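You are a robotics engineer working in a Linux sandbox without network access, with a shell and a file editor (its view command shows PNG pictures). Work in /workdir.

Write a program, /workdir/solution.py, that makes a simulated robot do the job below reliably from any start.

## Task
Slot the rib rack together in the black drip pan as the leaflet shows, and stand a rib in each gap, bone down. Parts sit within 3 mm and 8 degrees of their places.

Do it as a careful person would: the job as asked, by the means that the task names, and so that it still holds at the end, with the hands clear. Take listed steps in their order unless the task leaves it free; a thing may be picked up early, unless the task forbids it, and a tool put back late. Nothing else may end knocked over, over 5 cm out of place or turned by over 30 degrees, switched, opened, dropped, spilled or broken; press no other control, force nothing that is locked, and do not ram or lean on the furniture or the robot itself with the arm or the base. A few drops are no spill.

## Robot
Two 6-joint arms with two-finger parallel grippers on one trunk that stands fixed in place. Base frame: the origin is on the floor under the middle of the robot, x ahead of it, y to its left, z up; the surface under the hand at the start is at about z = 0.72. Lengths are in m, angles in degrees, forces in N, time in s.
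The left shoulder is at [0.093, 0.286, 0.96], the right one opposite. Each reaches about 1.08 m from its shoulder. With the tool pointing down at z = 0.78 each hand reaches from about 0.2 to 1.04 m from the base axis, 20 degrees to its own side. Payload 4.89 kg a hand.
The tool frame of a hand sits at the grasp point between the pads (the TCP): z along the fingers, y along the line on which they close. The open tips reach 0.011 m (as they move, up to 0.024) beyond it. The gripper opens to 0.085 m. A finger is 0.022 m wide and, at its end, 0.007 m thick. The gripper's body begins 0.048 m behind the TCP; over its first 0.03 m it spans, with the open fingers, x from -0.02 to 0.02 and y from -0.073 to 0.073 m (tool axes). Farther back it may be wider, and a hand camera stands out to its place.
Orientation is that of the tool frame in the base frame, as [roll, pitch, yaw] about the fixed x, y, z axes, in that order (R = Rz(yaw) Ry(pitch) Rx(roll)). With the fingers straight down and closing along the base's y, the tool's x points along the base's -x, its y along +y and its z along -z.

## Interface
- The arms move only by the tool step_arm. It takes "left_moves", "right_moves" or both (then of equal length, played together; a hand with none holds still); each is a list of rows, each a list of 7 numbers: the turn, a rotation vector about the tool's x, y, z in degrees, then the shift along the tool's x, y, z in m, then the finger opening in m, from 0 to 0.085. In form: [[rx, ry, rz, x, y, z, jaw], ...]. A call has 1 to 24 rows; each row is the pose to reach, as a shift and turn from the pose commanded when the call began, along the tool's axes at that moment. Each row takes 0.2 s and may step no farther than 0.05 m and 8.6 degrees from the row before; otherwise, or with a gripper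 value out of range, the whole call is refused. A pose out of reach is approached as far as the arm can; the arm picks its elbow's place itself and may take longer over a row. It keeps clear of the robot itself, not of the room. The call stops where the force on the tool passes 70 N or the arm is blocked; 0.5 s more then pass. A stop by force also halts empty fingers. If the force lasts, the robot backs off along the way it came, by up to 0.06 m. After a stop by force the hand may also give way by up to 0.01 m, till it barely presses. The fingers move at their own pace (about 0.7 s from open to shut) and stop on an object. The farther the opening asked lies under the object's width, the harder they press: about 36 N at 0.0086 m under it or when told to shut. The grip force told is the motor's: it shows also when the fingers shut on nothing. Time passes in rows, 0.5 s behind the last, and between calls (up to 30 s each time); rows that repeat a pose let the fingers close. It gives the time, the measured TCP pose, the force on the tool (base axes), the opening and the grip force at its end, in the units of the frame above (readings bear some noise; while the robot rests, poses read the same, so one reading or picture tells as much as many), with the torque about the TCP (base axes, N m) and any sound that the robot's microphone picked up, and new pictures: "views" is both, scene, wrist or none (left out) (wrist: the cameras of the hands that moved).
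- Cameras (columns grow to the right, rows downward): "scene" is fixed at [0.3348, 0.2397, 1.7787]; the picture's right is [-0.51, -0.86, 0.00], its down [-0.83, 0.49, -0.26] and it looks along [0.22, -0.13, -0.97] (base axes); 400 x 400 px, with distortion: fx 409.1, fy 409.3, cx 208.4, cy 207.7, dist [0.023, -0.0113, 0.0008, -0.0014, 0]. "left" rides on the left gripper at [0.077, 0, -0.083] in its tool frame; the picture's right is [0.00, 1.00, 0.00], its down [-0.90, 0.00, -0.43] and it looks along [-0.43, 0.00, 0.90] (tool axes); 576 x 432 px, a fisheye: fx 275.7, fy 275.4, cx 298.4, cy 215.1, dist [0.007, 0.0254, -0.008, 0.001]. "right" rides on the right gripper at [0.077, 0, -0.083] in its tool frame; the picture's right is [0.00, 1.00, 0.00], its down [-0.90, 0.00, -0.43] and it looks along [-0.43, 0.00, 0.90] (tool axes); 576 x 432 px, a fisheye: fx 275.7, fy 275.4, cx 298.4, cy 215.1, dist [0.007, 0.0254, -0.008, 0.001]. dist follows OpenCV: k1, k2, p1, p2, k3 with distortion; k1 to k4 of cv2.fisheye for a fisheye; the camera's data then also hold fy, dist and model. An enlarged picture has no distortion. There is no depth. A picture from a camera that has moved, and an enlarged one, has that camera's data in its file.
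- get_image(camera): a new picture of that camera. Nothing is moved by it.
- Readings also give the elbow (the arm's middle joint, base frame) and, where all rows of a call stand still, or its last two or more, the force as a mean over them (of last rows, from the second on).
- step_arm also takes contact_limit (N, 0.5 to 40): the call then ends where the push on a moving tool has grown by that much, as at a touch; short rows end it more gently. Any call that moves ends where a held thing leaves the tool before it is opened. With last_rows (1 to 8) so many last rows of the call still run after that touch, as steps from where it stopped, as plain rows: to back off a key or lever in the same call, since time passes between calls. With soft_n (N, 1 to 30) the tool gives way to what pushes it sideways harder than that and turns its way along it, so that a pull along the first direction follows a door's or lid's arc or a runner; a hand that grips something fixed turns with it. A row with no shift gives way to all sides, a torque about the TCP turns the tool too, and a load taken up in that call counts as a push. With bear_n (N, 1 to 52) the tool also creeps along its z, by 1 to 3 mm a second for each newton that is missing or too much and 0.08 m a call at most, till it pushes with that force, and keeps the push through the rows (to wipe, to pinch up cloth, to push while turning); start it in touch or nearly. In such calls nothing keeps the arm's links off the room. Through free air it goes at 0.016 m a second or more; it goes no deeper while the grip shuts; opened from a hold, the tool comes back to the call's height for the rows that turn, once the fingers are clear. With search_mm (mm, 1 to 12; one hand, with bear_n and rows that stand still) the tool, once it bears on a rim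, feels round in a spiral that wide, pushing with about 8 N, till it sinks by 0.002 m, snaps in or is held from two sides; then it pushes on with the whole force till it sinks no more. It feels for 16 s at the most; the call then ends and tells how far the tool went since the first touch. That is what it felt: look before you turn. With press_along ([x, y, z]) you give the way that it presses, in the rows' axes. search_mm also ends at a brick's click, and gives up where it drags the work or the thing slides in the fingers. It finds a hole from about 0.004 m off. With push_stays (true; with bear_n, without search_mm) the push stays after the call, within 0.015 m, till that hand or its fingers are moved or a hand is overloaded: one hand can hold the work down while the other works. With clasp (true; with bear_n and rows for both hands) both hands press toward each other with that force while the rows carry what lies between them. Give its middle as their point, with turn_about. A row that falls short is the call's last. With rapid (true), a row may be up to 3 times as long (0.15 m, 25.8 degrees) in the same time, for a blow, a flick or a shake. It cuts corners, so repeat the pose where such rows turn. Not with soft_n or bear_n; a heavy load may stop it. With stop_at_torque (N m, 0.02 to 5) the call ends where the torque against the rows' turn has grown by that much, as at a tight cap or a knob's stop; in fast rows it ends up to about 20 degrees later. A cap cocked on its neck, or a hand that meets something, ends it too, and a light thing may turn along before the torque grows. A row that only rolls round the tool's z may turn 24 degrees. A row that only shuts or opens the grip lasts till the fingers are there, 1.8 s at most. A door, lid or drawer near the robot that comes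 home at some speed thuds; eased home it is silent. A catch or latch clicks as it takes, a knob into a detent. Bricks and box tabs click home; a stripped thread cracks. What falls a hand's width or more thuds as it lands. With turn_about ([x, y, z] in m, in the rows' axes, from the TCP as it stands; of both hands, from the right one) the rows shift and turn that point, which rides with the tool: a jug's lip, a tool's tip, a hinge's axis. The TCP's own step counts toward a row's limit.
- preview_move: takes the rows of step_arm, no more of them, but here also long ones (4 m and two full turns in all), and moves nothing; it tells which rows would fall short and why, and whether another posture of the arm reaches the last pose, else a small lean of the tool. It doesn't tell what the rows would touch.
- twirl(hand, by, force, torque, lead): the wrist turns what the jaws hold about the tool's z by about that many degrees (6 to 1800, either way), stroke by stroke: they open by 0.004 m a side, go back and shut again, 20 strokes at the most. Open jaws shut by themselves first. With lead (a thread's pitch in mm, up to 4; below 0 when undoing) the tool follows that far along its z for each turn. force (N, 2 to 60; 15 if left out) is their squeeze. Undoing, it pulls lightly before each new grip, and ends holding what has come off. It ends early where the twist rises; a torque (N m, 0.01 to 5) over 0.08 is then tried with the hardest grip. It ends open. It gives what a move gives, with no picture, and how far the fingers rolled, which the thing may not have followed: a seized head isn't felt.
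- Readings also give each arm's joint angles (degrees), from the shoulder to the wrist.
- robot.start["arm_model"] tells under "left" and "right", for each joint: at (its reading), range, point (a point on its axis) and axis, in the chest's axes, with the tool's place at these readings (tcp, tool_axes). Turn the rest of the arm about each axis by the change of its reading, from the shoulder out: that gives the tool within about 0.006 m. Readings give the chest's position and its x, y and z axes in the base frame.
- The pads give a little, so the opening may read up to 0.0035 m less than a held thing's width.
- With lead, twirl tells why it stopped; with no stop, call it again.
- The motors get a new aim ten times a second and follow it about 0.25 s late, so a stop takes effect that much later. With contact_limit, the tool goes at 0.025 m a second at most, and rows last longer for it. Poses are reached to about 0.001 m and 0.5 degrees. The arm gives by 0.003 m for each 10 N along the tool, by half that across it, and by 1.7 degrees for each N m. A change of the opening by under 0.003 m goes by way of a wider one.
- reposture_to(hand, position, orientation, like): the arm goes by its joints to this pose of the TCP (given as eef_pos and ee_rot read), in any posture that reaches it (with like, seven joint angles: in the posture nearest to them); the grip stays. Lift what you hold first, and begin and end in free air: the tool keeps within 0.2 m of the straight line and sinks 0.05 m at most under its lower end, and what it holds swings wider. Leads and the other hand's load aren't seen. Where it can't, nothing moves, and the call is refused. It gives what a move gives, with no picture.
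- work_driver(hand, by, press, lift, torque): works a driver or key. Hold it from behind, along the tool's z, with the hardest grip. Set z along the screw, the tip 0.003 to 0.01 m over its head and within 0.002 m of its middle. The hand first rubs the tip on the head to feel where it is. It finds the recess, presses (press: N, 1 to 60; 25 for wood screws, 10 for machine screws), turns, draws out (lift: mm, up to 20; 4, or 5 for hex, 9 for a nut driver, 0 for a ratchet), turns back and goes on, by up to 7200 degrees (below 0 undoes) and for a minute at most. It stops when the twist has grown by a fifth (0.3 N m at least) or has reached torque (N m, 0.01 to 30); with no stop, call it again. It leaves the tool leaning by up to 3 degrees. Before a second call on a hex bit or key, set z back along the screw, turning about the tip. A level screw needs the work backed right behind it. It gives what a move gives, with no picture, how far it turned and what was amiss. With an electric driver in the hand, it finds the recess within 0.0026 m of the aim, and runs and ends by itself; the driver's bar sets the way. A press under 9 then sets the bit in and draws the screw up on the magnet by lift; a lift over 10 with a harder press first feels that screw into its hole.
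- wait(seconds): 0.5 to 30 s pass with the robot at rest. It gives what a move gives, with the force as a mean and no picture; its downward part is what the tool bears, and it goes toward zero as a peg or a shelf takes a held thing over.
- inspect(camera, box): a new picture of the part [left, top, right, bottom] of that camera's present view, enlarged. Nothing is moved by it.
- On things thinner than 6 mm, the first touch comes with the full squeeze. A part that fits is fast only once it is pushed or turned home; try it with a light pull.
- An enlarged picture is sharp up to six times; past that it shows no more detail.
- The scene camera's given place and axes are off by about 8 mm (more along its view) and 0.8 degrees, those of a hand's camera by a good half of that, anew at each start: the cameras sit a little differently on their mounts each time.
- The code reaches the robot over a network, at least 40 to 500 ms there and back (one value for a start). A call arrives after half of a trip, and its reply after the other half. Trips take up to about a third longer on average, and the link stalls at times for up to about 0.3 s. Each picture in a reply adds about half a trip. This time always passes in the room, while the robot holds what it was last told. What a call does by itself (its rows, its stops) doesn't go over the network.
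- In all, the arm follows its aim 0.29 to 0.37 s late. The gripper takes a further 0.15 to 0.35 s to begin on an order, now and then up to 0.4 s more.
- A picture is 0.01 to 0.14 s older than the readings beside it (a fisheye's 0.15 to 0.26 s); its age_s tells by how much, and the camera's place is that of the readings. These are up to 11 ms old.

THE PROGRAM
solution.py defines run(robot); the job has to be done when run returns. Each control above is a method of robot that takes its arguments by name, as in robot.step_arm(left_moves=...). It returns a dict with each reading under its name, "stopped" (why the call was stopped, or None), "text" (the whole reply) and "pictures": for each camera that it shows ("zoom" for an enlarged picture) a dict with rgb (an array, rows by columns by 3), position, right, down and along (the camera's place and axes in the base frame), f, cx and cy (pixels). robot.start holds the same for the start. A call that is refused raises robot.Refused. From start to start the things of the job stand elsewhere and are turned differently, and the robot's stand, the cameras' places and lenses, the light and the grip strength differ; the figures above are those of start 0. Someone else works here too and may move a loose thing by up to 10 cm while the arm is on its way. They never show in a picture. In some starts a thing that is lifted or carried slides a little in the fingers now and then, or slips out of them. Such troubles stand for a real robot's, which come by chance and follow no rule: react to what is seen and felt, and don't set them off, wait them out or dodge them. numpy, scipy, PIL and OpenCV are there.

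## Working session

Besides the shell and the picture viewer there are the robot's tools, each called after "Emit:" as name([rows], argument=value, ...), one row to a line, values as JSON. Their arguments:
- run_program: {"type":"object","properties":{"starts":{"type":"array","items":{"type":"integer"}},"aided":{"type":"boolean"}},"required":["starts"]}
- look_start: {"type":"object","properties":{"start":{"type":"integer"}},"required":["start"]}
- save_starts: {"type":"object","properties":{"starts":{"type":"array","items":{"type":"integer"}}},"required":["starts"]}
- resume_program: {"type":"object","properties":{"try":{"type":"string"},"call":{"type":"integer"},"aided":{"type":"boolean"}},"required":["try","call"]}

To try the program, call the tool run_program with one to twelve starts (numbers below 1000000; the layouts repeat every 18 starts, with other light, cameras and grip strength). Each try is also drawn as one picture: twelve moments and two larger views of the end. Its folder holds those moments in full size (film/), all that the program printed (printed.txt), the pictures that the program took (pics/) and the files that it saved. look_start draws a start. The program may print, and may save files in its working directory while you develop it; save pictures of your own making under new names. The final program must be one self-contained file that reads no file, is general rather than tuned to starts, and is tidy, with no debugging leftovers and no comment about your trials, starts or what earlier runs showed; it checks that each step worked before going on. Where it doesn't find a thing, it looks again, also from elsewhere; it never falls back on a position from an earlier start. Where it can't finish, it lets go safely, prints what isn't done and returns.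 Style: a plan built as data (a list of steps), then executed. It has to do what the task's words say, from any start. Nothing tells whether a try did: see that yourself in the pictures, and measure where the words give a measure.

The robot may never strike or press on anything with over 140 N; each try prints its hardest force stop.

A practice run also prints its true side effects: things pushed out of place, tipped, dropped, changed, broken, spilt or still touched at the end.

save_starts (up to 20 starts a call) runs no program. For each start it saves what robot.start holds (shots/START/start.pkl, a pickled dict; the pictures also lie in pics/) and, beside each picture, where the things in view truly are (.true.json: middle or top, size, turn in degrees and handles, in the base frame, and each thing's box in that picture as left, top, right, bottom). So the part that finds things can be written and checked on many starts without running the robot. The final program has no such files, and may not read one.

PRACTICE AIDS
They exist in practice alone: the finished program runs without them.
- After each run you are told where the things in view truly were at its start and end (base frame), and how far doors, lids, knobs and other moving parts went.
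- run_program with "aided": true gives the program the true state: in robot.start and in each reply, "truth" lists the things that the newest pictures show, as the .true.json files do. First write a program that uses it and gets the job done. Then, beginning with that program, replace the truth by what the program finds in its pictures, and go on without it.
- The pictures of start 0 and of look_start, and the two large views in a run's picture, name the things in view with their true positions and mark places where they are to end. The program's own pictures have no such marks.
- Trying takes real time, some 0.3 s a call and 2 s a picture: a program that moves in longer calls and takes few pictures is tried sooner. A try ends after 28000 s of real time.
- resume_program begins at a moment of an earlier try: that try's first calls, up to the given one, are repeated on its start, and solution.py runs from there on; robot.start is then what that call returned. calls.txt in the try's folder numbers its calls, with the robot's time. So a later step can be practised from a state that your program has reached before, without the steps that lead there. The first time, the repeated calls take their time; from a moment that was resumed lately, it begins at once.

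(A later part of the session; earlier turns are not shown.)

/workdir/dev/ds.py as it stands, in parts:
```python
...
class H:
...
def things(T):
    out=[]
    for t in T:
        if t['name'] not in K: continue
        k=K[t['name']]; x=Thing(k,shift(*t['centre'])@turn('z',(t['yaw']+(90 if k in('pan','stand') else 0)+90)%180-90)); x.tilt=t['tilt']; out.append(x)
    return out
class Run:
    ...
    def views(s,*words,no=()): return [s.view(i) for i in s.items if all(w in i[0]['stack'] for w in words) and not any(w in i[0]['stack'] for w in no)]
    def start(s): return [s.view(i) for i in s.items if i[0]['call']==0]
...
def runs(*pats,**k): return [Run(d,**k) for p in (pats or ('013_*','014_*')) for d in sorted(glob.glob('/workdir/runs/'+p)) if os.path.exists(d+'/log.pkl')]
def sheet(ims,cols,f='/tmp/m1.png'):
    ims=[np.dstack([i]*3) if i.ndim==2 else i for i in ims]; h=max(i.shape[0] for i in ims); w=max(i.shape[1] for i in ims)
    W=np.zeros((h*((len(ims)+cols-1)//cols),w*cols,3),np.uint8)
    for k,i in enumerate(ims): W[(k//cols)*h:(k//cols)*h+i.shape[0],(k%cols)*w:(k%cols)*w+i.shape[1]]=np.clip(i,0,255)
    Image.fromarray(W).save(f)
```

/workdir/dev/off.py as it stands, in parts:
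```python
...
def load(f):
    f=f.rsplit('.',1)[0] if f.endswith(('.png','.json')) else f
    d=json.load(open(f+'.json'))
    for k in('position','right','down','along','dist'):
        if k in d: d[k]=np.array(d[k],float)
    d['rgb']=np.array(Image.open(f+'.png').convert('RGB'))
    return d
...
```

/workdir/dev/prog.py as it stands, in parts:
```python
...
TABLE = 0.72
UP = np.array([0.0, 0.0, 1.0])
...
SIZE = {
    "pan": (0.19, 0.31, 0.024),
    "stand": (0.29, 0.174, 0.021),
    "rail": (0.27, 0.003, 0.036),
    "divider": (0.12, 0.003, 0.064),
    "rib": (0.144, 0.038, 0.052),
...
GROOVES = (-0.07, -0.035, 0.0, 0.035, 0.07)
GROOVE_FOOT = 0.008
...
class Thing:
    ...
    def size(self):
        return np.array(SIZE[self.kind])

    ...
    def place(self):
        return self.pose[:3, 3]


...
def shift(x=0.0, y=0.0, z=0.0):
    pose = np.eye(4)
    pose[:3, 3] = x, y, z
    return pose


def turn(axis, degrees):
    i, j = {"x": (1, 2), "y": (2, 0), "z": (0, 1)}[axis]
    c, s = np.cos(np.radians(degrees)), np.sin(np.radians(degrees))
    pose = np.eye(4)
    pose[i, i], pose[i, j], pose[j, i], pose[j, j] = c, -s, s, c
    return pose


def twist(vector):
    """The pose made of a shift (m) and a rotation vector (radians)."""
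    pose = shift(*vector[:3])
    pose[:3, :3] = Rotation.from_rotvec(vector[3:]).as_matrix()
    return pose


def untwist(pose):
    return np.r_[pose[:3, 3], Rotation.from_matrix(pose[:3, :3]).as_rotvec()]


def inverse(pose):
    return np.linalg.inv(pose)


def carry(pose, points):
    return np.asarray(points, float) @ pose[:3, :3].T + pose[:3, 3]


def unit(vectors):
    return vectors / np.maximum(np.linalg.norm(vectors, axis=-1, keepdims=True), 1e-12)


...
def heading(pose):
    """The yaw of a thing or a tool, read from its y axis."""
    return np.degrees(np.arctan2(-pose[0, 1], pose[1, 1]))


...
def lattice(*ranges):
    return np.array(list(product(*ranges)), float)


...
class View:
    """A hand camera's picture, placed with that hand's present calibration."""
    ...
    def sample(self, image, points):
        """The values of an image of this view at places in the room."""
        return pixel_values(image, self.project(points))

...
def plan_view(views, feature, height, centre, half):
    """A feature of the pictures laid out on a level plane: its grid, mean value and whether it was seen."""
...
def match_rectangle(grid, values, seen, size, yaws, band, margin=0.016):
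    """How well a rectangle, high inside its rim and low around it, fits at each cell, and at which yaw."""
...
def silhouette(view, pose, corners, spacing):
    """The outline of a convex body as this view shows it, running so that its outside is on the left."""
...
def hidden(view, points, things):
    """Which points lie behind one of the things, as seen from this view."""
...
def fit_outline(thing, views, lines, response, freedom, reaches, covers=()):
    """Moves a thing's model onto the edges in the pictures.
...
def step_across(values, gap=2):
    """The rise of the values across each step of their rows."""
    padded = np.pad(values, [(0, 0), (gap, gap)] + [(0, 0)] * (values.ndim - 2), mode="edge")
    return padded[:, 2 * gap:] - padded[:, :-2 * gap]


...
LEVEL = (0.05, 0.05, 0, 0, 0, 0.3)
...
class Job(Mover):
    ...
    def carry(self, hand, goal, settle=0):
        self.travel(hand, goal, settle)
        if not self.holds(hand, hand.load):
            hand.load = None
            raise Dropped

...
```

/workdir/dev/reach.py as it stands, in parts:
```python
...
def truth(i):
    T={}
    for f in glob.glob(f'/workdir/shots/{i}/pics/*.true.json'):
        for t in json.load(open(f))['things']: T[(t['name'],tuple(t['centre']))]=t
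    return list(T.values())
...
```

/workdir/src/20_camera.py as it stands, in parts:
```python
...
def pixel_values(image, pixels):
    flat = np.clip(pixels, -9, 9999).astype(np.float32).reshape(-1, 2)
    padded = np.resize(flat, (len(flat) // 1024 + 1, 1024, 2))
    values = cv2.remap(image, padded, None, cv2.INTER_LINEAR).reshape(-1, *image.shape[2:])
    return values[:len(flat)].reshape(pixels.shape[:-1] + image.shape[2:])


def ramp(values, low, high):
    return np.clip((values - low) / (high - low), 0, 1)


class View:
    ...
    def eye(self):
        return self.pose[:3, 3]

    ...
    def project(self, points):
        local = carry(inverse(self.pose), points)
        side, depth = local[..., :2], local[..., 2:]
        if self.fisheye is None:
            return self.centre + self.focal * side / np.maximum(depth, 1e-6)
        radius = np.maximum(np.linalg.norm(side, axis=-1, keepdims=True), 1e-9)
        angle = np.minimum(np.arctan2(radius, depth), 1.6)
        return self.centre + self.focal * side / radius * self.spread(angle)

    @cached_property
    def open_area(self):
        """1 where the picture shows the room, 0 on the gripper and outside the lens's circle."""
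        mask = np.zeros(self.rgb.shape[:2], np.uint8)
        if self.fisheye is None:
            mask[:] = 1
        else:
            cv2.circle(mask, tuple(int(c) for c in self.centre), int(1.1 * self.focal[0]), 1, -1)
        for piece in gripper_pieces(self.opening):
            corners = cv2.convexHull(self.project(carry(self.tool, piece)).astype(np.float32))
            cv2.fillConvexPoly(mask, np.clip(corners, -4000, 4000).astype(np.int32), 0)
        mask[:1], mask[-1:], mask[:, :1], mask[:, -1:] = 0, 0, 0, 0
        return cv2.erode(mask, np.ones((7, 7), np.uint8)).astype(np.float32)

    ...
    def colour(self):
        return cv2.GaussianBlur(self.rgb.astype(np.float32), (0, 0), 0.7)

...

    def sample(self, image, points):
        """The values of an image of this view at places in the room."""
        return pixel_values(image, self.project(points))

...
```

View /tmp/m1.png

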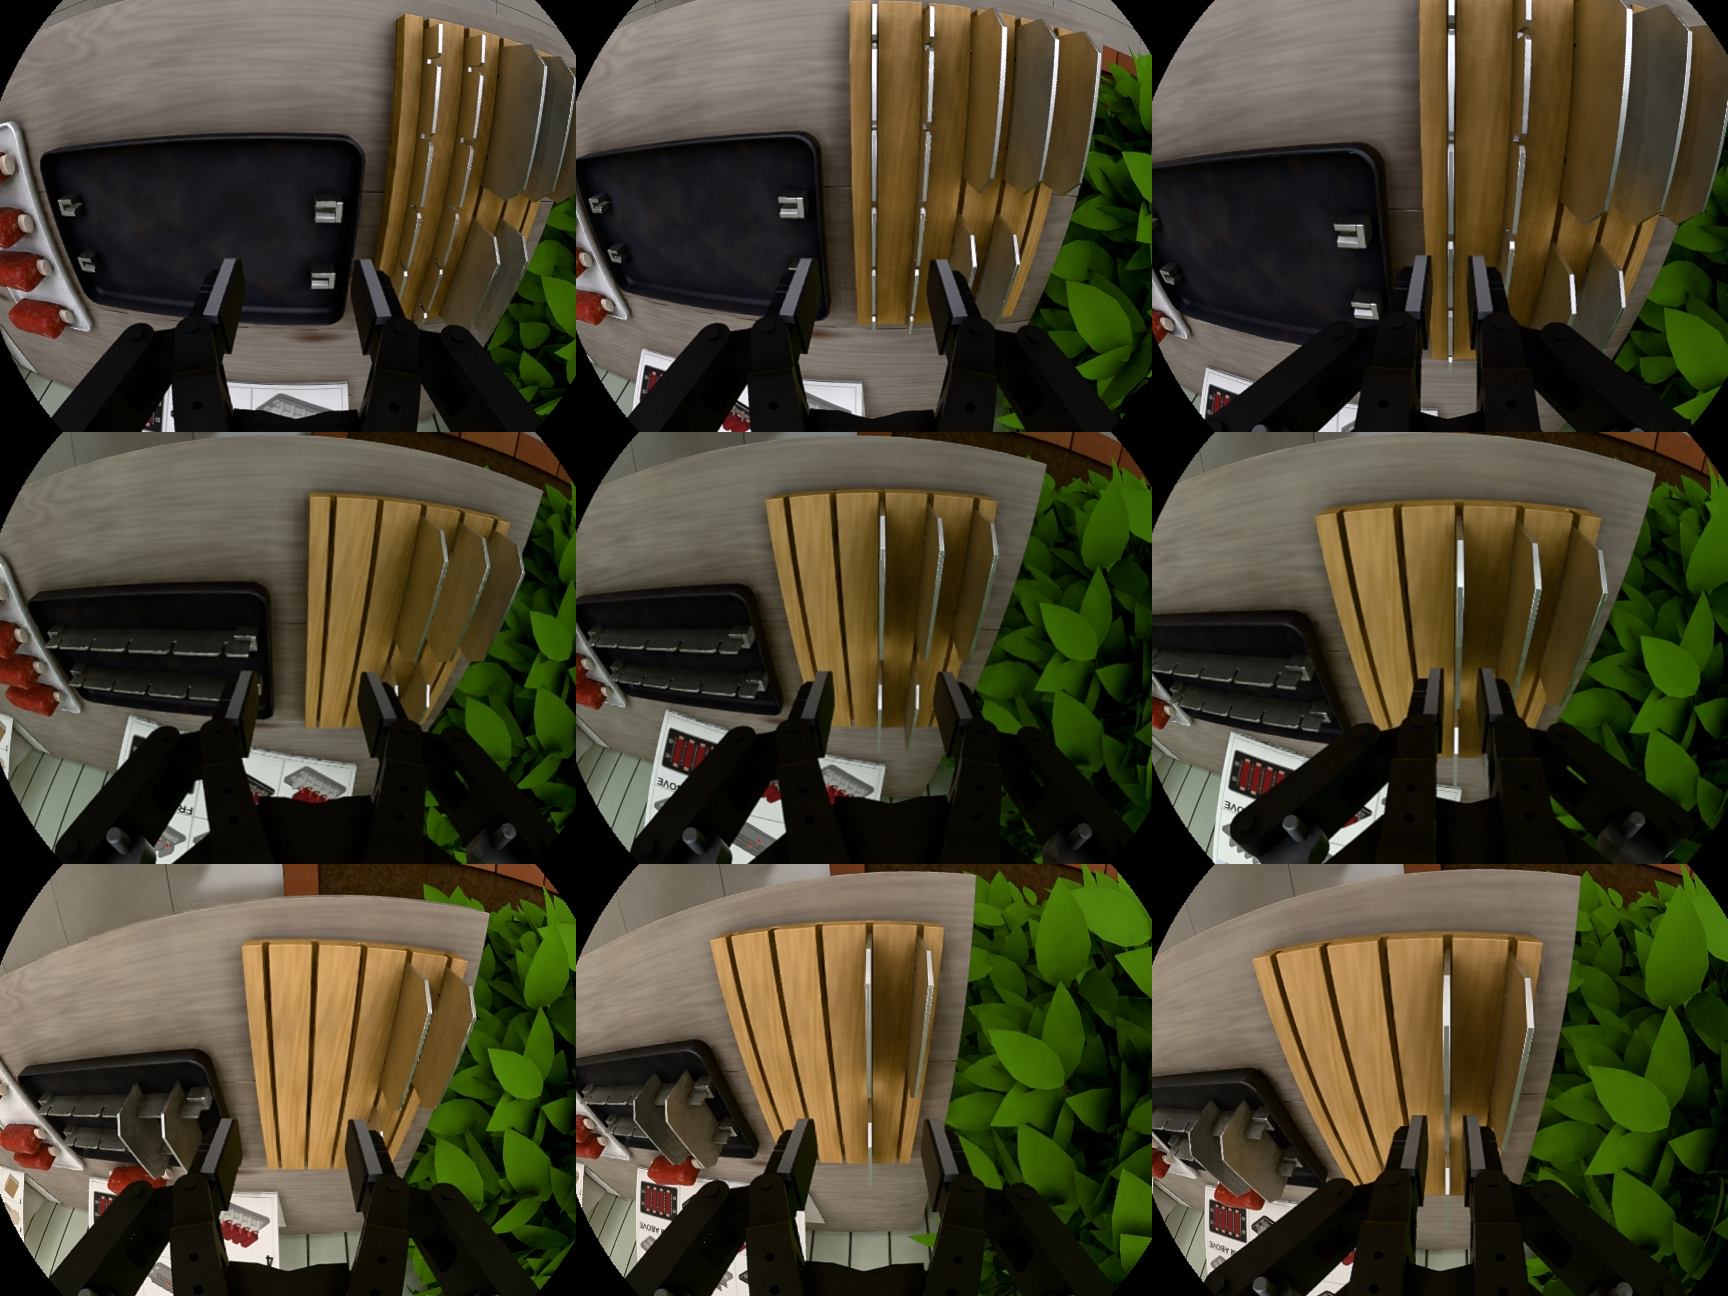

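```bash
cd /workdir/dev; cat > t.py <<'E'
from ds import *
ims=[]
for name,ks in (('014_start43',(0,1)),('014_start36',(8,10)),('014_start53',(16,17))):
    r=runs(name)[0]
    V=r.views('take','fit_plate')
    for k in ks:
        v=V[k]; c=v.colour
        x0=260 if k in(0,1) else 100 if k!=8 else 260
        a=np.clip(c[...,2]*2,0,255); b=255-np.clip(v.yellowness*400,0,255)
        ims+=[cv2.resize(a[:340,x0:x0+316],None,fx=1.35,fy=1.35),cv2.resize(b[:340,x0:x0+316],None,fx=1.35,fy=1.35)]
sheet(ims,4)
E
python3 t.py
```

```text
(no output)
```

View /tmp/m1.png

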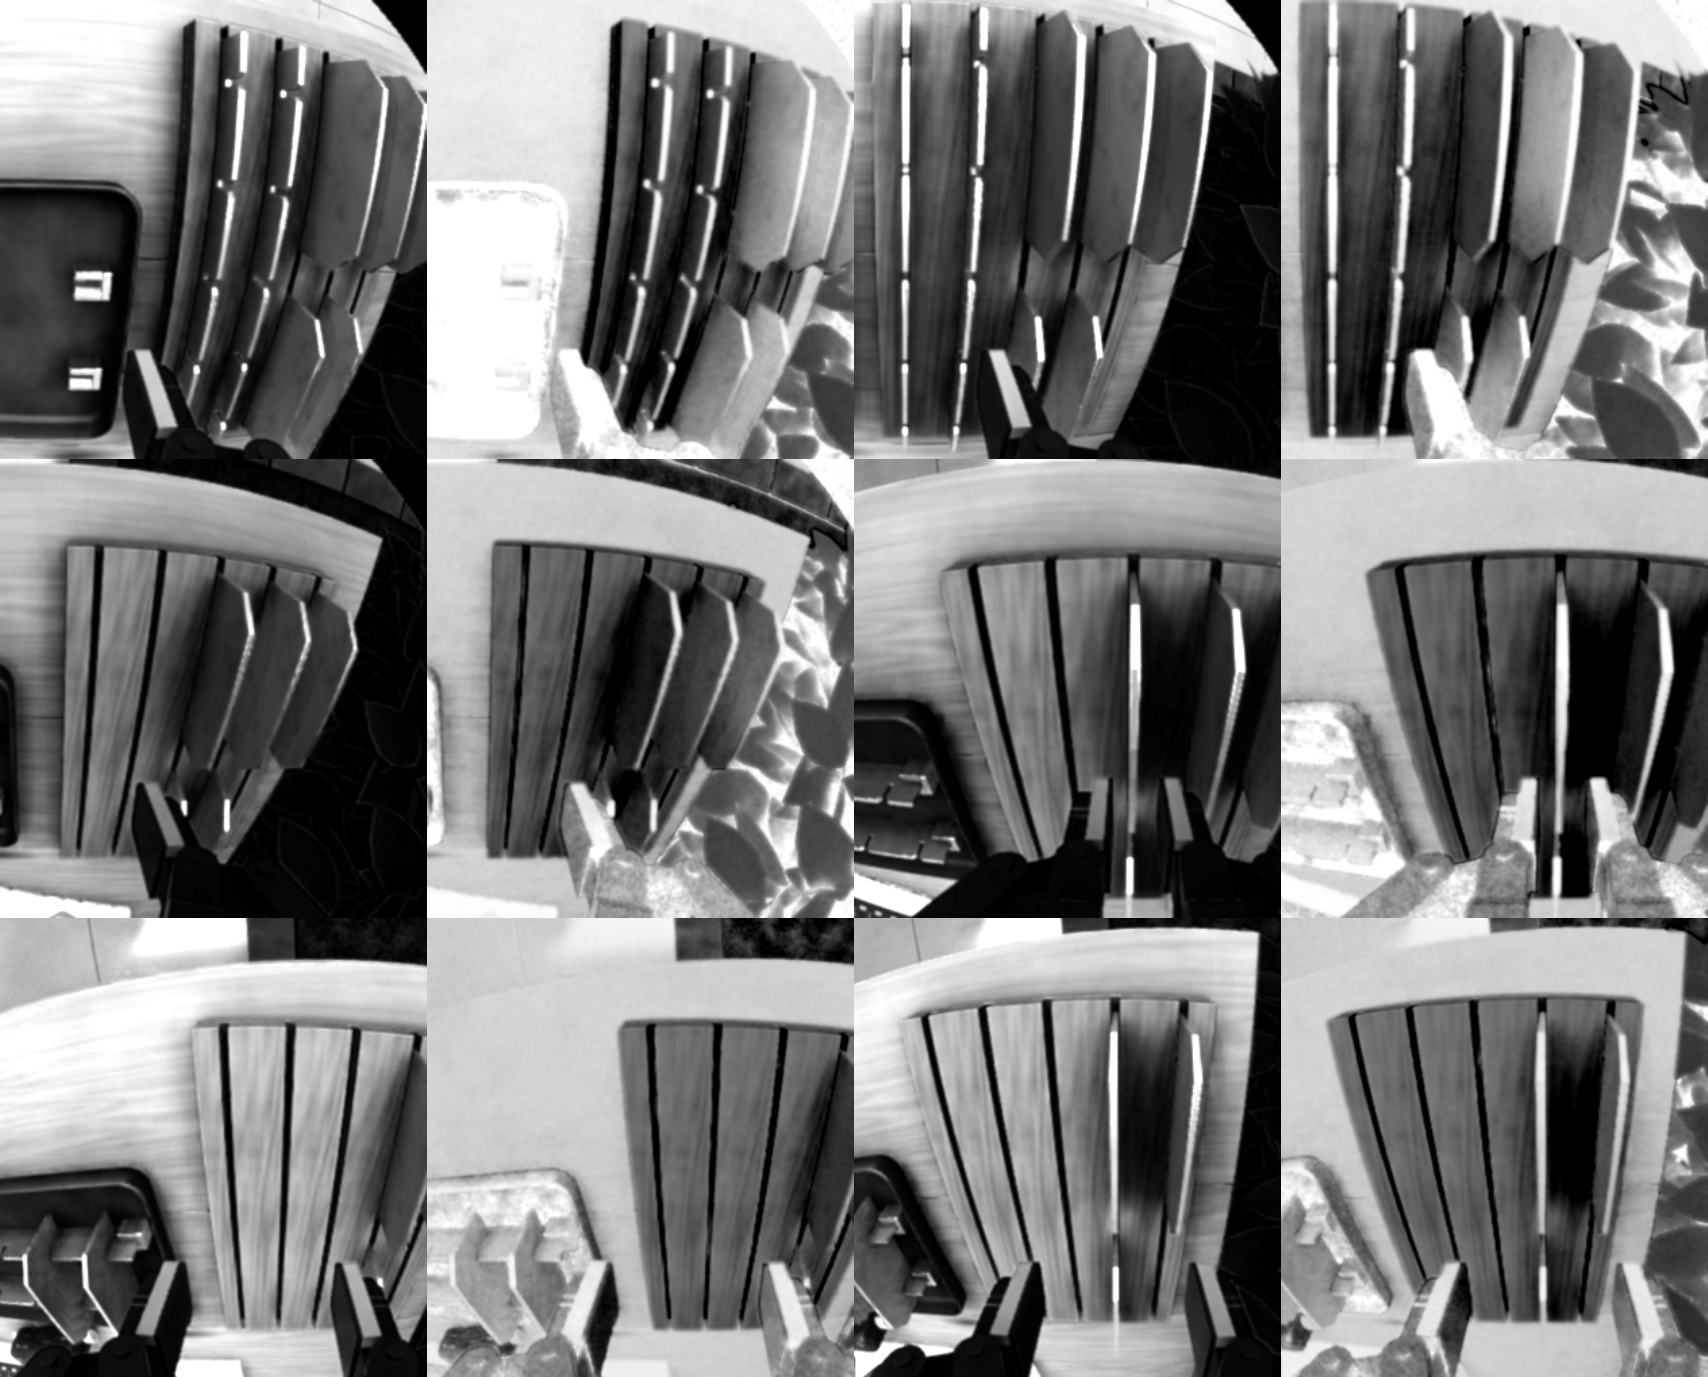

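```bash
cd /workdir/dev; cat > t.py <<'E'
from ds import *
for r in runs():
    seen={}
    for v in r.views('take','fit_plate'):
        S=v.get('stand')
        if not S or v.opening<0.01: continue
        P=[p for p in v.get('rail')+v.get('divider') if p.place[2]<0.765 and abs(carry(inverse(S[0].pose),p.place)[1])<0.08]
        p=min(P,key=lambda t:np.linalg.norm((t.place-v.tool[:3,3])[:2])); l=inverse(S[0].pose)@p.pose
        if v.opening<0.02: print(f'{p.kind[0]} {l[0,3]*1e3:.1f} {l[1,3]*1e3:.1f} y{heading(l):.1f} t{p.tilt}',end=' | ')
    print()
E
python3 t.py; python3 - <<'E'
import json
print(json.dumps(json.load(open('/workdir/shots/3/pics/000_left.true.json')))[:1500] if 0 else '')
import glob; print(glob.glob('/workdir/shots/3/*'),glob.glob('/workdir/shots/3/pics/*'))
E
```

```text
r -0.4 -70.3 y0.0 t0 | r 0.3 -35.2 y0.0 t0 | d -76.4 -0.0 y0.0 t0 | d 16.3 2.3 y0.0 t6 | d -75.7 35.1 y0.0 t0 | d -79.5 37.5 y0.0 t6 | d -75.2 69.2 y0.0 t0 | 
r 0.6 -70.1 y0.0 t0 | r -0.2 -35.0 y0.0 t0 | d -76.1 -0.3 y0.0 t0 | d 76.1 0.3 y0.0 t0 | d -75.8 34.7 y0.0 t0 | d -87.8 35.1 y0.0 t0 | d -76.6 69.7 y0.0 t0 | 
r -0.2 -70.0 y-0.0 t0 | r -0.6 -35.0 y-0.0 t0 | d -76.0 0.3 y-0.0 t0 | d 76.0 0.7 y-0.0 t0 | d -76.4 34.3 y-0.0 t0 | d 75.6 34.7 y-0.0 t0 | d -76.8 69.4 y-0.0 t0 | 
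r -0.2 -70.0 y-0.0 t0 | r 0.4 -35.0 y-0.0 t0 | d -76.0 0.3 y-0.0 t0 | d 76.0 0.7 y-0.0 t0 | d -76.4 35.3 y-0.0 t0 | d 75.6 35.7 y-0.0 t0 | d -75.8 69.3 y-0.0 t0 | 
r 0.6 -70.1 y0.0 t0 | r 0.8 -35.0 y0.0 t0 | d -76.1 -1.3 y0.0 t0 | d 76.1 0.3 y0.0 t0 | d -75.9 33.7 y0.0 t0 | d 76.3 35.4 y0.0 t0 | d -76.6 68.7 y0.0 t0 | 
r 0.4 -70.0 y-0.0 t0 | r 0.2 -35.0 y-0.0 t0 | d -76.0 -0.7 y-0.0 t0 | d -77.1 2.3 y-0.0 t6 | 
r -0.2 -69.2 y0.0 t0 | r 0.4 -34.1 y0.0 t0 | d -76.2 0.7 y0.0 t0 | d 76.2 0.3 y0.0 t0 | d -75.7 35.8 y0.0 t0 | d -86.7 35.0 y0.0 t0 | d -75.1 69.9 y0.0 t0 | 
r -0.3 -70.1 y0.0 t0 | r -0.2 -35.1 y0.0 t0 | d -76.1 0.0 y0.0 t0 | d 75.2 -1.1 y0.0 t0 | d -75.9 35.1 y0.0 t0 | d -87.0 35.5 y-1.0 t0 | d -75.8 70.1 y0.0 t0 | 

['/workdir/shots/3/start.pkl', '/workdir/shots/3/pics'] ['/workdir/shots/3/pics/000_scene.png', '/workdir/shots/3/pics/000_left.json', '/workdir/shots/3/pics/000_left.png', '/workdir/shots/3/pics/000_scene.json', '/workdir/shots/3/pics/000_scene.true.json', '/workdir/shots/3/pics/000_right.true.json', '/workdir/shots/3/pics/000_right.png', '/workdir/shots/3/pics/000_left.true.json', '/workdir/shots/3/pics/000_right.json']
```

```bash
cd /workdir; cat src/42_pan.py | head -5; python3 - <<'E'
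import json
T=json.load(open('/workdir/shots/3/pics/000_scene.true.json'))
T=T if isinstance(T,list) else list(T.values())[0]
for t in T[:6]: print({k:v for k,v in t.items() if k!='box'})
E
```

```text
# ---------------------------------------------------------------- the pan and the stand

PAN_BODY = np.vstack([rounded_ring(0.1893, 0.3093, 0.017, height) for height in (0.0105, -0.0063)])

Traceback (most recent call last):
  File "<stdin>", line 4, in <module>
TypeError: 'float' object is not subscriptable
```

```bash
cd /workdir/dev; cat reach.py | head -14; cat >> ds.py <<'E'
def shot(i):
    from reach import truth
    st=pickle.load(open(f'/workdir/shots/{i}/start.pkl','rb')); out=[]
    for side in('left','right'):
        T=shift(*st[side+'_eef_pos']); T[:3,:3]=Rotation.from_euler('xyz',st[side+'_ee_rot'],degrees=True).as_matrix()
        v=View(H(side),st['pictures'][side],T,0.085); v.truth=things([t for t in truth(i) if 'centre' in t]); v.get=lambda k,v=v:[t for t in v.truth if t.kind==k]; out.append(v)
    return out
E
cat > t.py <<'E'
from ds import *
for i in range(18):
    s=f'{i:2d}'
    for v in shot(i):
        S=v.get('stand')[0]; P=v.get('pan')[0]
        def st(W):
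            ok=v.sample(v.open_area,W)>0.9
            if ok.sum()<3: return '         -          '
            c=np.median(v.sample(v.colour,W)[ok],0); return f'{c[0]:3.0f} {c[1]:3.0f} {c[2]:3.0f} y{np.median(v.sample(v.yellowness,W)[ok]):.2f} r{np.median(v.sample(v.redness,W)[ok]):.2f}'
        s+=' | W '+st(carry(S.pose,lattice(np.linspace(-.13,.13,20),(-0.08,-0.052),[0.0105])))+' T '+st(carry(P.pose,lattice((-0.19,-0.17),np.linspace(-.1,.3,20),[-0.012])))
        s+=' R '+st(np.vstack([carry(r.pose,lattice(np.linspace(-.04,.04,9),[0],[0.02])) for r in v.get('rib')]))
    print(s)
E
python3 t.py
```

```text
from off import *
import glob
def kin(side,p,R):
    s=1 if side=='left' else -1
    B=np.array([0.06,0.42*s,0.96]); W=p-0.242*R[:,2]; d=W-B
    r=np.hypot(d[0],d[1]); a=np.arctan2(d[1],d[0])+s*np.arcsin(0.134/r)
    n=s*np.array([-np.sin(a),np.cos(a),0]); e=s*np.cross(R[:,2],n); e/=np.linalg.norm(e)
    W2=W-0.1*e; W1=W2+0.127*n
    rho=np.linalg.norm(W2+0.134*n-B)
    return W1,n,rho
def clear(W1,n,pan):
    c=W1+0.02*n-pan
    dx=-0.235-c[0]; dy=0.445+max(0,-c[0]-0.02)*0.1-c[1]
    d=np.hypot(max(dx,0),max(dy,0)) if max(dx,dy)>0 else max(dx,dy)
 0 | W 117  94  54 y0.38 r0.19 T 131 115  95 y0.14 r0.09 R 120  34  16 y0.37 r0.64 | W 112  84  35 y0.51 r0.22 T 140 128 108 y0.14 r0.07 R 130  48  33 y0.24 r0.59
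 1 | W 111  94  58 y0.42 r0.22 T 119 110  92 y0.15 r0.07 R 122  37  24 y0.30 r0.63 | W  92  67  21 y0.57 r0.24 T 140 131 113 y0.12 r0.06 R 127  46  34 y0.21 r0.58
 2 | W 120  96  58 y0.35 r0.18 T 130 117 100 y0.13 r0.09 R 118  45  29 y0.30 r0.50 | W  90  70  31 y0.50 r0.23 T 131 119 101 y0.14 r0.08 R 116  34  18 y0.35 r0.64Traceback (most recent call last):
  File "/workdir/dev/t.py", line 5, in <module>
    S=v.get('stand')[0]; P=v.get('pan')[0]
      ~~~~~~~~~~~~~~^^^
IndexError: list index out of range
```

```bash
cd /workdir/dev; sed -n 14,40p reach.py | head -20; cat > t.py <<'E'
from ds import *
for i in range(18):
    s=f'{i:2d}'
    for v in shot(i):
        if not v.get('stand') or not v.get('pan'): continue
        S=v.get('stand')[0]; P=v.get('pan')[0]
        def st(W):
            ok=v.sample(v.open_area,W)>0.9
            if ok.sum()<3: return '         -          '
            c=np.median(v.sample(v.colour,W)[ok],0); return f'{c[0]:3.0f} y{np.median(v.sample(v.yellowness,W)[ok]):.2f} r{np.median(v.sample(v.redness,W)[ok]):.2f}'
        s+=' | W '+st(carry(S.pose,lattice(np.linspace(-.13,.13,20),(-0.08,-0.052),[0.0105])))+' T '+st(carry(P.pose,lattice((-0.19,-0.17),np.linspace(-.1,.3,20),[-0.012])))
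        s+=' R '+st(np.vstack([carry(r.pose,lattice(np.linspace(-.04,.04,9),[0],[0.02])) for r in v.get('rib')]))
    print(s)
E
python3 t.py
```

```text
    d=np.hypot(max(dx,0),max(dy,0)) if max(dx,dy)>0 else max(dx,dy)
    return d-0.045
def truth(i):
    T={}
    for f in glob.glob(f'/workdir/shots/{i}/pics/*.true.json'):
        for t in json.load(open(f))['things']: T[(t['name'],tuple(t['centre']))]=t
    return list(T.values())
if __name__=='__main__':
  print(kin('left',np.array([0.5575,0.4036,1.0107]),DOWN),kin('right',np.array([0.5467,-0.1238,1.0115]),DOWN))
  for i in range(18):
    T=truth(i); get=lambda n:[t for t in T if t['name']==n]
    pan=np.array(get('black drip pan')[0]['centre']) if get('black drip pan') else np.array([0.76,-0.007,0.732]); pan[2]=0
    if not get('grooved plate stand'): print(i,'no stand'); continue
    st=get('grooved plate stand')[0]; yaw=st['yaw']+90; c=np.array(st['centre']); u=Rz(yaw)[:,0]; v=Rz(yaw)[:,1]
    line=f'{i:2d} pan {pan[:2]} st {np.round(c-pan,3)[:2]} {yaw:3.0f} | '
    for nm,(a,b) in dict(r2=(0,-0.035),n3=(-0.076,0),f3=(0.076,0),n4=(-0.076,0.035),f4=(0.076,0.035),n5=(-0.076,0.07)).items():
        res={}
        for side in('left','right'):
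            for pitch in (0,15,30,45,55):
                p=c+a*u+b*v; p[2]=0.79
 0 | W 117 y0.38 r0.19 T 131 y0.14 r0.09 R 120 y0.37 r0.64 | W 112 y0.51 r0.22 T 140 y0.14 r0.07 R 130 y0.24 r0.59
 1 | W 111 y0.42 r0.22 T 119 y0.15 r0.07 R 122 y0.30 r0.63 | W  92 y0.57 r0.24 T 140 y0.12 r0.06 R 127 y0.21 r0.58
 2 | W 120 y0.35 r0.18 T 130 y0.13 r0.09 R 118 y0.30 r0.50 | W  90 y0.50 r0.23 T 131 y0.14 r0.08 R 116 y0.35 r0.64
 3
 4 | W 144 y0.48 r0.27 T 143 y0.17 r0.16 R 148 y0.36 r0.66 | W  80 y0.69 r0.29 T 131 y0.16 r0.11 R 126 y0.36 r0.64
 5 | W 140 y0.42 r0.25 T 157 y0.14 r0.11 R 153 y0.35 r0.63 | W 126 y0.45 r0.23 T 153 y0.13 r0.10 R          -          
 6 | W 120 y0.44 r0.20 T 122 y0.15 r0.06 R 111 y0.41 r0.63 | W  89 y0.51 r0.21 T 128 y0.11 r0.07 R 120 y0.39 r0.63
 7 | W 118 y0.49 r0.26 T 135 y0.18 r0.13 R 118 y0.36 r0.54 | W 117 y0.53 r0.27 T 142 y0.18 r0.13 R 129 y0.43 r0.66
 8
 9 | W 102 y0.41 r0.18 T 146 y0.11 r0.06 R 148 y0.27 r0.63 | W 111 y0.44 r0.20 T 122 y0.12 r0.07 R 117 y0.25 r0.60
10 | W  99 y0.51 r0.22 T 120 y0.15 r0.07 R 116 y0.29 r0.61 | W  80 y0.55 r0.24 T 118 y0.13 r0.08 R 108 y0.35 r0.64
11 | W 102 y0.52 r0.24 T 124 y0.17 r0.10 R 126 y0.43 r0.63 | W  99 y0.54 r0.21 T 125 y0.15 r0.05 R 129 y0.29 r0.58
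12 | W 131 y0.33 r0.18 T 162 y0.11 r0.08 R 137 y0.29 r0.59 | W 109 y0.42 r0.20 T 137 y0.08 r0.05 R 119 y0.30 r0.63
13 | W 127 y0.42 r0.23 T 148 y0.14 r0.10 R 142 y0.31 r0.62 | W 143 y0.42 r0.20 T 163 y0.11 r0.06 R 152 y0.32 r0.63
14 | W 106 y0.35 r0.18 T 118 y0.15 r0.07 R 111 y0.32 r0.61 | W  92 y0.54 r0.24 T 124 y0.12 r0.07 R 121 y0.32 r0.63
15 | W 140 y0.41 r0.21 T 157 y0.13 r0.08 R 143 y0.40 r0.63 | W 115 y0.50 r0.22 T 136 y0.15 r0.08 R 119 y0.40 r0.65
16 | W 135 y0.44 r0.25 T 156 y0.18 r0.14 R 141 y0.46 r0.65 | W 105 y0.50 r0.19 T 125 y0.12 r0.04 R 113 y0.40 r0.61
17 | W 138 y0.45 r0.20 T 140 y0.12 r0.05 R 137 y0.37 r0.63 | W 126 y0.48 r0.24 T 125 y0.15 r0.09 R 117 y0.39 r0.66
```

```bash
cd /workdir; cat >> src/42_pan.py <<'E'


STAND_BODY = lattice((-0.145, 0.145), (-0.087, 0.087), (-0.0105, 0.0105))


def woodiness(view):
    return ramp(view.yellowness, 0.16, 0.4) * ramp(view.redness, 0.02, 0.1) * (1 - ramp(view.redness, 0.38, 0.48))


def refine_stand(stand, views, covers=(), reaches=(0.008, 0.004, 0.002)):
    def response(view, rows, scale):
        return -step_across(pixel_values(woodiness(view), rows)) / 0.4

    return fit_outline(stand, views, lambda view, pose: silhouette(view, pose, STAND_BODY, 0.005), response,
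                       LEVEL, reaches, covers)


def find_stand(views, near):
    grid, values, seen = plan_view(views, woodiness, TABLE + 0.02, near, (0.3, 0.3))
    score, yaw = match_rectangle(grid, values, seen, SIZE["stand"], np.arange(-45, 46, 3), 0.04)
    best = np.unravel_index(score.argmax(), score.shape)
    return Thing("stand", shift(*grid[best][:2], TABLE + SIZE["stand"][2] / 2) @ turn("z", yaw[best])), score[best]
E
python3 - <<'E'
p='/workdir/src/20_camera.py'; s=open(p).read()
s=s.replace('''    def sample(self, image, points):''','''    @cached_property
    def sheen(self):
        """High on bare metal that mirrors the sky, lower on wood, leaves and the pan."""
        return np.log(self.colour[..., 2] + 10) - 0.6 * np.log(self.colour[..., 0] + 10)

    def sample(self, image, points):''')
open(p,'w').write(s)
E
cat > src/43_plates.py <<'E'
# ---------------------------------------------------------------- the plates

SLOTS = np.array([-0.11, -0.055, 0.0, 0.055, 0.11])


def upper_edge(kind):
    """Points on a plate's upper edge, the edge's normal at each, and -1 for those that lie in a slot."""
    if kind == "rail":
        along = np.arange(-0.133, 0.134, 0.002)
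        to_slot = np.abs(along[:, None] - SLOTS).min(axis=1)
        keep = (to_slot < 0.0015) | (to_slot > 0.006) & ((to_slot < 0.012) | (np.arange(len(along)) % 2 == 0))
        return lattice(along[keep], [0], [0.018]), np.tile(UP, (keep.sum(), 1)), np.sign(to_slot[keep] - 0.003)
    along = np.arange(-0.059, 0.06, 0.002)
    fall = np.maximum(np.abs(along) - 0.044, 0)
    normals = unit(np.column_stack([np.sign(along) * (fall > 0), 0 * along, np.ones(len(along))]))
    return np.column_stack([along, 0 * along, 0.032 - fall]), normals, np.ones(len(along))


def edge_scores(kind, poses, views, covers=(), every=1):
    """For each of these poses of a plate, the share of its upper edge that shows as a bright line."""
    points, normals, signs = (part[::every] for part in upper_edge(kind))
    world = points @ poses[:, :3, :3].transpose(0, 2, 1) + poses[:, None, :3, 3]
    middle = poses[len(poses) // 2]
    total, weights = np.zeros(len(poses)), np.zeros(len(poses))
    for view in views:
        rays = carry(inverse(middle), view.eye) - points
        distance = np.linalg.norm(rays, axis=1)
        facing = ramp((normals * rays).sum(axis=1) / distance, 0.15, 0.6) * np.minimum(0.2 / distance, 1) ** 2
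        pixels = view.project(world)
        side = view.project(world + 0.0015 * poses[:, None, :3, 1]) - pixels
        side += 2.5 * unit(side)
        flanks = np.maximum(pixel_values(view.sheen, pixels + side), pixel_values(view.sheen, pixels - side))
        core = (pixel_values(view.sheen, pixels + 0.25 * side) + pixel_values(view.sheen, pixels - 0.25 * side)) / 2
        line = np.tanh(np.maximum(core - flanks, 0) / 0.25)
        weight = facing * ~hidden(view, carry(middle, points), covers) * pixel_values(view.open_area, pixels)
        total += (weight * np.where(signs > 0, line, 1 - line)).sum(axis=1)
        weights += weight.sum(axis=1)
    return total / np.maximum(weights, 0.2 * len(points))


def search_pose(pose, score, spans):
    """The best pose nearby. Each of the spans is one round: (axis, half width, steps) for every axis tried."""
    best = 0.0
    for span in spans:
        changes = np.zeros((int(np.prod([steps for _, _, steps in span])), 6))
        changes[:, [axis for axis, _, _ in span]] = lattice(*[np.linspace(-half, half, steps) for _, half, steps in span])
        moves = np.tile(np.eye(4), (len(changes), 1, 1))
        moves[:, :3, :3], moves[:, :3, 3] = Rotation.from_rotvec(changes[:, 3:]).as_matrix(), changes[:, :3]
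        scores = score(pose @ moves)
        best = scores.max()
        weights = np.maximum(scores - 0.985 * best, 0) + 1e-9
        pose = pose @ twist(weights @ changes / weights.sum())
    return pose, best


def refine_plate(plate, views, covers=()):
    """Fits a standing plate to its upper edge. Returns its pose and how much of that edge was seen."""
    return search_pose(plate.pose, lambda poses: edge_scores(plate.kind, poses, views, covers), (
        ((0, 0.012, 7), (1, 0.007, 11), (5, 0.02, 3)), ((1, 0.0015, 7), (5, 0.012, 7)), ((0, 0.008, 33),),
        ((1, 0.001, 7), (5, 0.005, 5))))


def find_plates(views, stand):
    """The plates that stand in the grooves."""
    plates = []
    for groove in GROOVES:
        found = []
        for kind, reach in (("rail", 0.02), ("divider", 0.1)):
            height = GROOVE_FOOT + (SIZE[kind][2] - SIZE["stand"][2]) / 2
            poses = np.array([stand.pose @ shift(along, groove + aside, height)
                              for along in np.arange(-reach, reach + 0.001, 0.005)
                              for aside in np.linspace(-0.006, 0.006, 9)])
            found += zip(edge_scores(kind, poses, views, every=3), (Thing(kind, pose) for pose in poses))
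        taken = []
        for score, plate in sorted(found, key=lambda item: -item[0] - 0.1 * (item[1].kind == "rail")):
            if score > 0.3 and all(np.linalg.norm(plate.place - other.place) > (plate.size[0] + other.size[0]) / 2 - 0.01
                                   for other in taken):
                plate.score = score
                taken.append(plate)
        plates += taken
    return plates
E
cd dev; cat > t.py <<'E'
from ds import *
for r in runs():
    V=r.views('survey'); T=V[12].get('stand')[0]; t=time.time()
    S,s=find_stand(V[6:],V[12].get('pan')[0].place+(0,0.25,0)); e0=untwist(inverse(T.pose)@S.pose)
    S.pose,sh,n=refine_stand(S,V[6:]); e=untwist(inverse(T.pose)@S.pose)
    print(r.name,f'{s:.2f}',e0[:2]*1e3,f'{np.degrees(e0[5]):.1f}',e[:2]*1e3,f'{np.degrees(e[5]):.2f} {sh:.2f} {time.time()-t:.1f}',end=' ')
    t=time.time(); P=find_plates([V[12],V[8]],S); print(f'{time.time()-t:.1f}')
    print('   ',*[f'{p.kind[0]} {carry(inverse(T.pose),p.place)[0]*1e3:.0f} {carry(inverse(T.pose),p.place)[1]*1e3:.0f} {p.score:.2f} |' for p in P])
    W=r.views('take','fit_plate'); out=[]
    for k,v in enumerate(W):
        if 0.01<v.opening<0.02:
            Q=[p for p in v.get('rail')+v.get('divider') if p.place[2]<0.765]
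            p=min(Q,key=lambda t:np.linalg.norm((t.place-v.tool[:3,3])[:2])); g=Thing(p.kind,p.pose@shift(0.005,0.002)@turn('z',0.7))
            t=time.time(); q,s=refine_plate(g,W[k-2:k+1]); e=untwist(inverse(p.pose)@q); out.append(f'{p.kind[0]} {e[0]*1e3:.1f} {e[1]*1e3:.1f} {np.degrees(e[5]):.1f} {s:.2f}')
    print('   ',' | '.join(out),f'{time.time()-t:.1f}')
E
python3 t.py
```

```text
013_start38 0.51 [-0.84 -7.96] 3.0 [ 0.41 -1.75] -0.31 0.62 0.2 0.0
    r 0 -70 0.93 | r 0 -35 0.97 | d -75 0 0.96 | d 75 -1 0.72 | d -74 35 0.85 | d 76 34 0.62 | d -74 70 0.76 |
    r 0.3 0.4 -0.0 0.91 | r -1.9 0.1 -0.2 0.92 | d 1.1 -0.4 -0.3 0.98 | d 1.5 3.3 0.7 0.73 | d 0.4 -0.3 0.1 0.91 | d 1.1 3.4 0.3 0.78 | d -2.1 0.2 0.2 0.89 0.0
014_start36 0.56 [ 0.86 -4.03] 1.0 [ 1.12 -1.69] -0.06 0.61 0.3 0.1
    r -14 -70 0.98 | r 1 -35 0.97 | d -79 -0 0.99 | d 76 -0 0.77 | d -89 35 0.94 | d 76 35 0.76 | d -89 70 0.76 |
    r 0.1 0.1 0.1 0.91 | r -0.0 0.1 0.1 0.92 | d 0.8 0.1 0.1 0.99 | d 0.1 -0.3 -0.0 0.61 | d 0.4 0.2 -0.0 0.98 | d 0.2 0.3 -0.1 0.97 | d -0.4 0.4 0.6 0.73 0.1
014_start41 0.54 [-1.03 -1.98] -1.0 [-0.04 -0.89] -0.25 0.65 0.3 0.1
    r -0 -69 0.94 | r -0 -34 0.96 | d -75 1 0.92 | d 75 0 0.72 | d -75 36 0.81 | d 75 35 0.66 | d -80 71 0.44 |
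    r -0.4 0.8 0.1 0.91 | r -0.6 0.7 -0.0 0.93 | d 0.3 0.4 0.1 0.99 | d -2.6 0.3 0.3 0.76 | d 0.8 0.7 -0.3 0.99 | d -0.3 0.7 -0.1 0.56 | d -0.2 1.2 0.5 0.72 0.0
014_start43 0.50 [-0.09 -5.  ] 2.0 [ 0.25 -0.98] -0.16 0.70 0.3 0.1
    r -15 -69 0.99 | r -15 -36 0.99 | d -75 -1 0.96 | d 75 0 0.79 | d -80 34 0.93 | d 75 34 0.68 | d -80 71 0.65 |
    r -0.4 0.0 0.0 0.90 | r -1.4 0.2 0.1 0.90 | d -0.3 -0.4 -0.3 0.97 | d -1.1 -0.4 -0.0 0.67 | d -0.3 -0.3 -0.3 0.98 | d -0.5 -0.2 0.1 0.45 | d -2.3 -0.2 0.2 0.70 0.1
014_start45 0.47 [  0.16 -24.02] -2.0 [ -0.69 -24.1 ] 0.12 0.29 0.3 0.1
    r -16 6 0.43 | r -16 47 0.34 |
    r -1.0 0.5 0.3 0.91 | r -1.0 0.5 0.4 0.91 | d 0.4 1.3 0.4 1.00 | d -0.2 0.3 0.5 0.97 | d 0.3 1.2 0.3 0.99 | d -0.6 0.4 0.5 0.87 | d -0.6 1.5 0.4 0.80 0.1
014_start48 0.46 [ 2.35 -9.92] 2.0 [ 0.66 -1.34] 0.12 0.65 0.3 0.1
    r 1 -70 0.92 | r 1 -35 0.97 | d -74 -0 0.94 | d 76 0 0.52 | d -74 35 0.76 | d 76 34 0.39 | d -74 68 0.72 |
    r 0.8 0.4 0.3 0.90 | r 1.4 0.6 0.5 0.92 | d 2.2 0.0 0.2 0.95 | d 3.4 3.3 0.6 0.84 0.1
014_start50 0.45 [  2.95 -27.86] -2.0 [  0.76 -27.73] -0.86 0.31 0.3 0.0
    d -40 -91 0.31 | r 0 -69 0.69 | r 1 -34 0.67 | d 76 0 0.73 | d 77 35 0.52 |
    r -1.0 -0.5 -0.2 0.90 | r -0.8 -0.8 -0.3 0.91 | d 0.7 -0.3 -0.4 0.98 | d -2.1 -0.3 0.2 0.63 | d -0.2 -0.6 -0.4 0.98 | d -1.0 -0.3 -0.3 0.95 | d -2.5 -0.4 -0.4 0.72 0.0
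014_start53 0.57 [ 4.31 -5.78] 3.0 [ 0.47 -1.12] -0.49 0.72 0.3 0.0
    r -15 -71 0.97 | r 0 -36 0.96 | d -80 1 0.96 | d 75 -0 0.78 | d -79 35 0.94 | d 76 33 0.63 | d -74 70 0.89 |
    r -0.7 -0.0 -0.3 0.90 | r -0.4 -0.1 -0.3 0.93 | d 0.4 -0.1 -0.5 0.98 | d -0.3 0.2 -0.1 0.64 | d -0.0 -0.2 -0.6 0.98 | d -0.8 -0.1 -0.1 0.96 | d -2.2 0.0 -0.6 0.72 0.0
```

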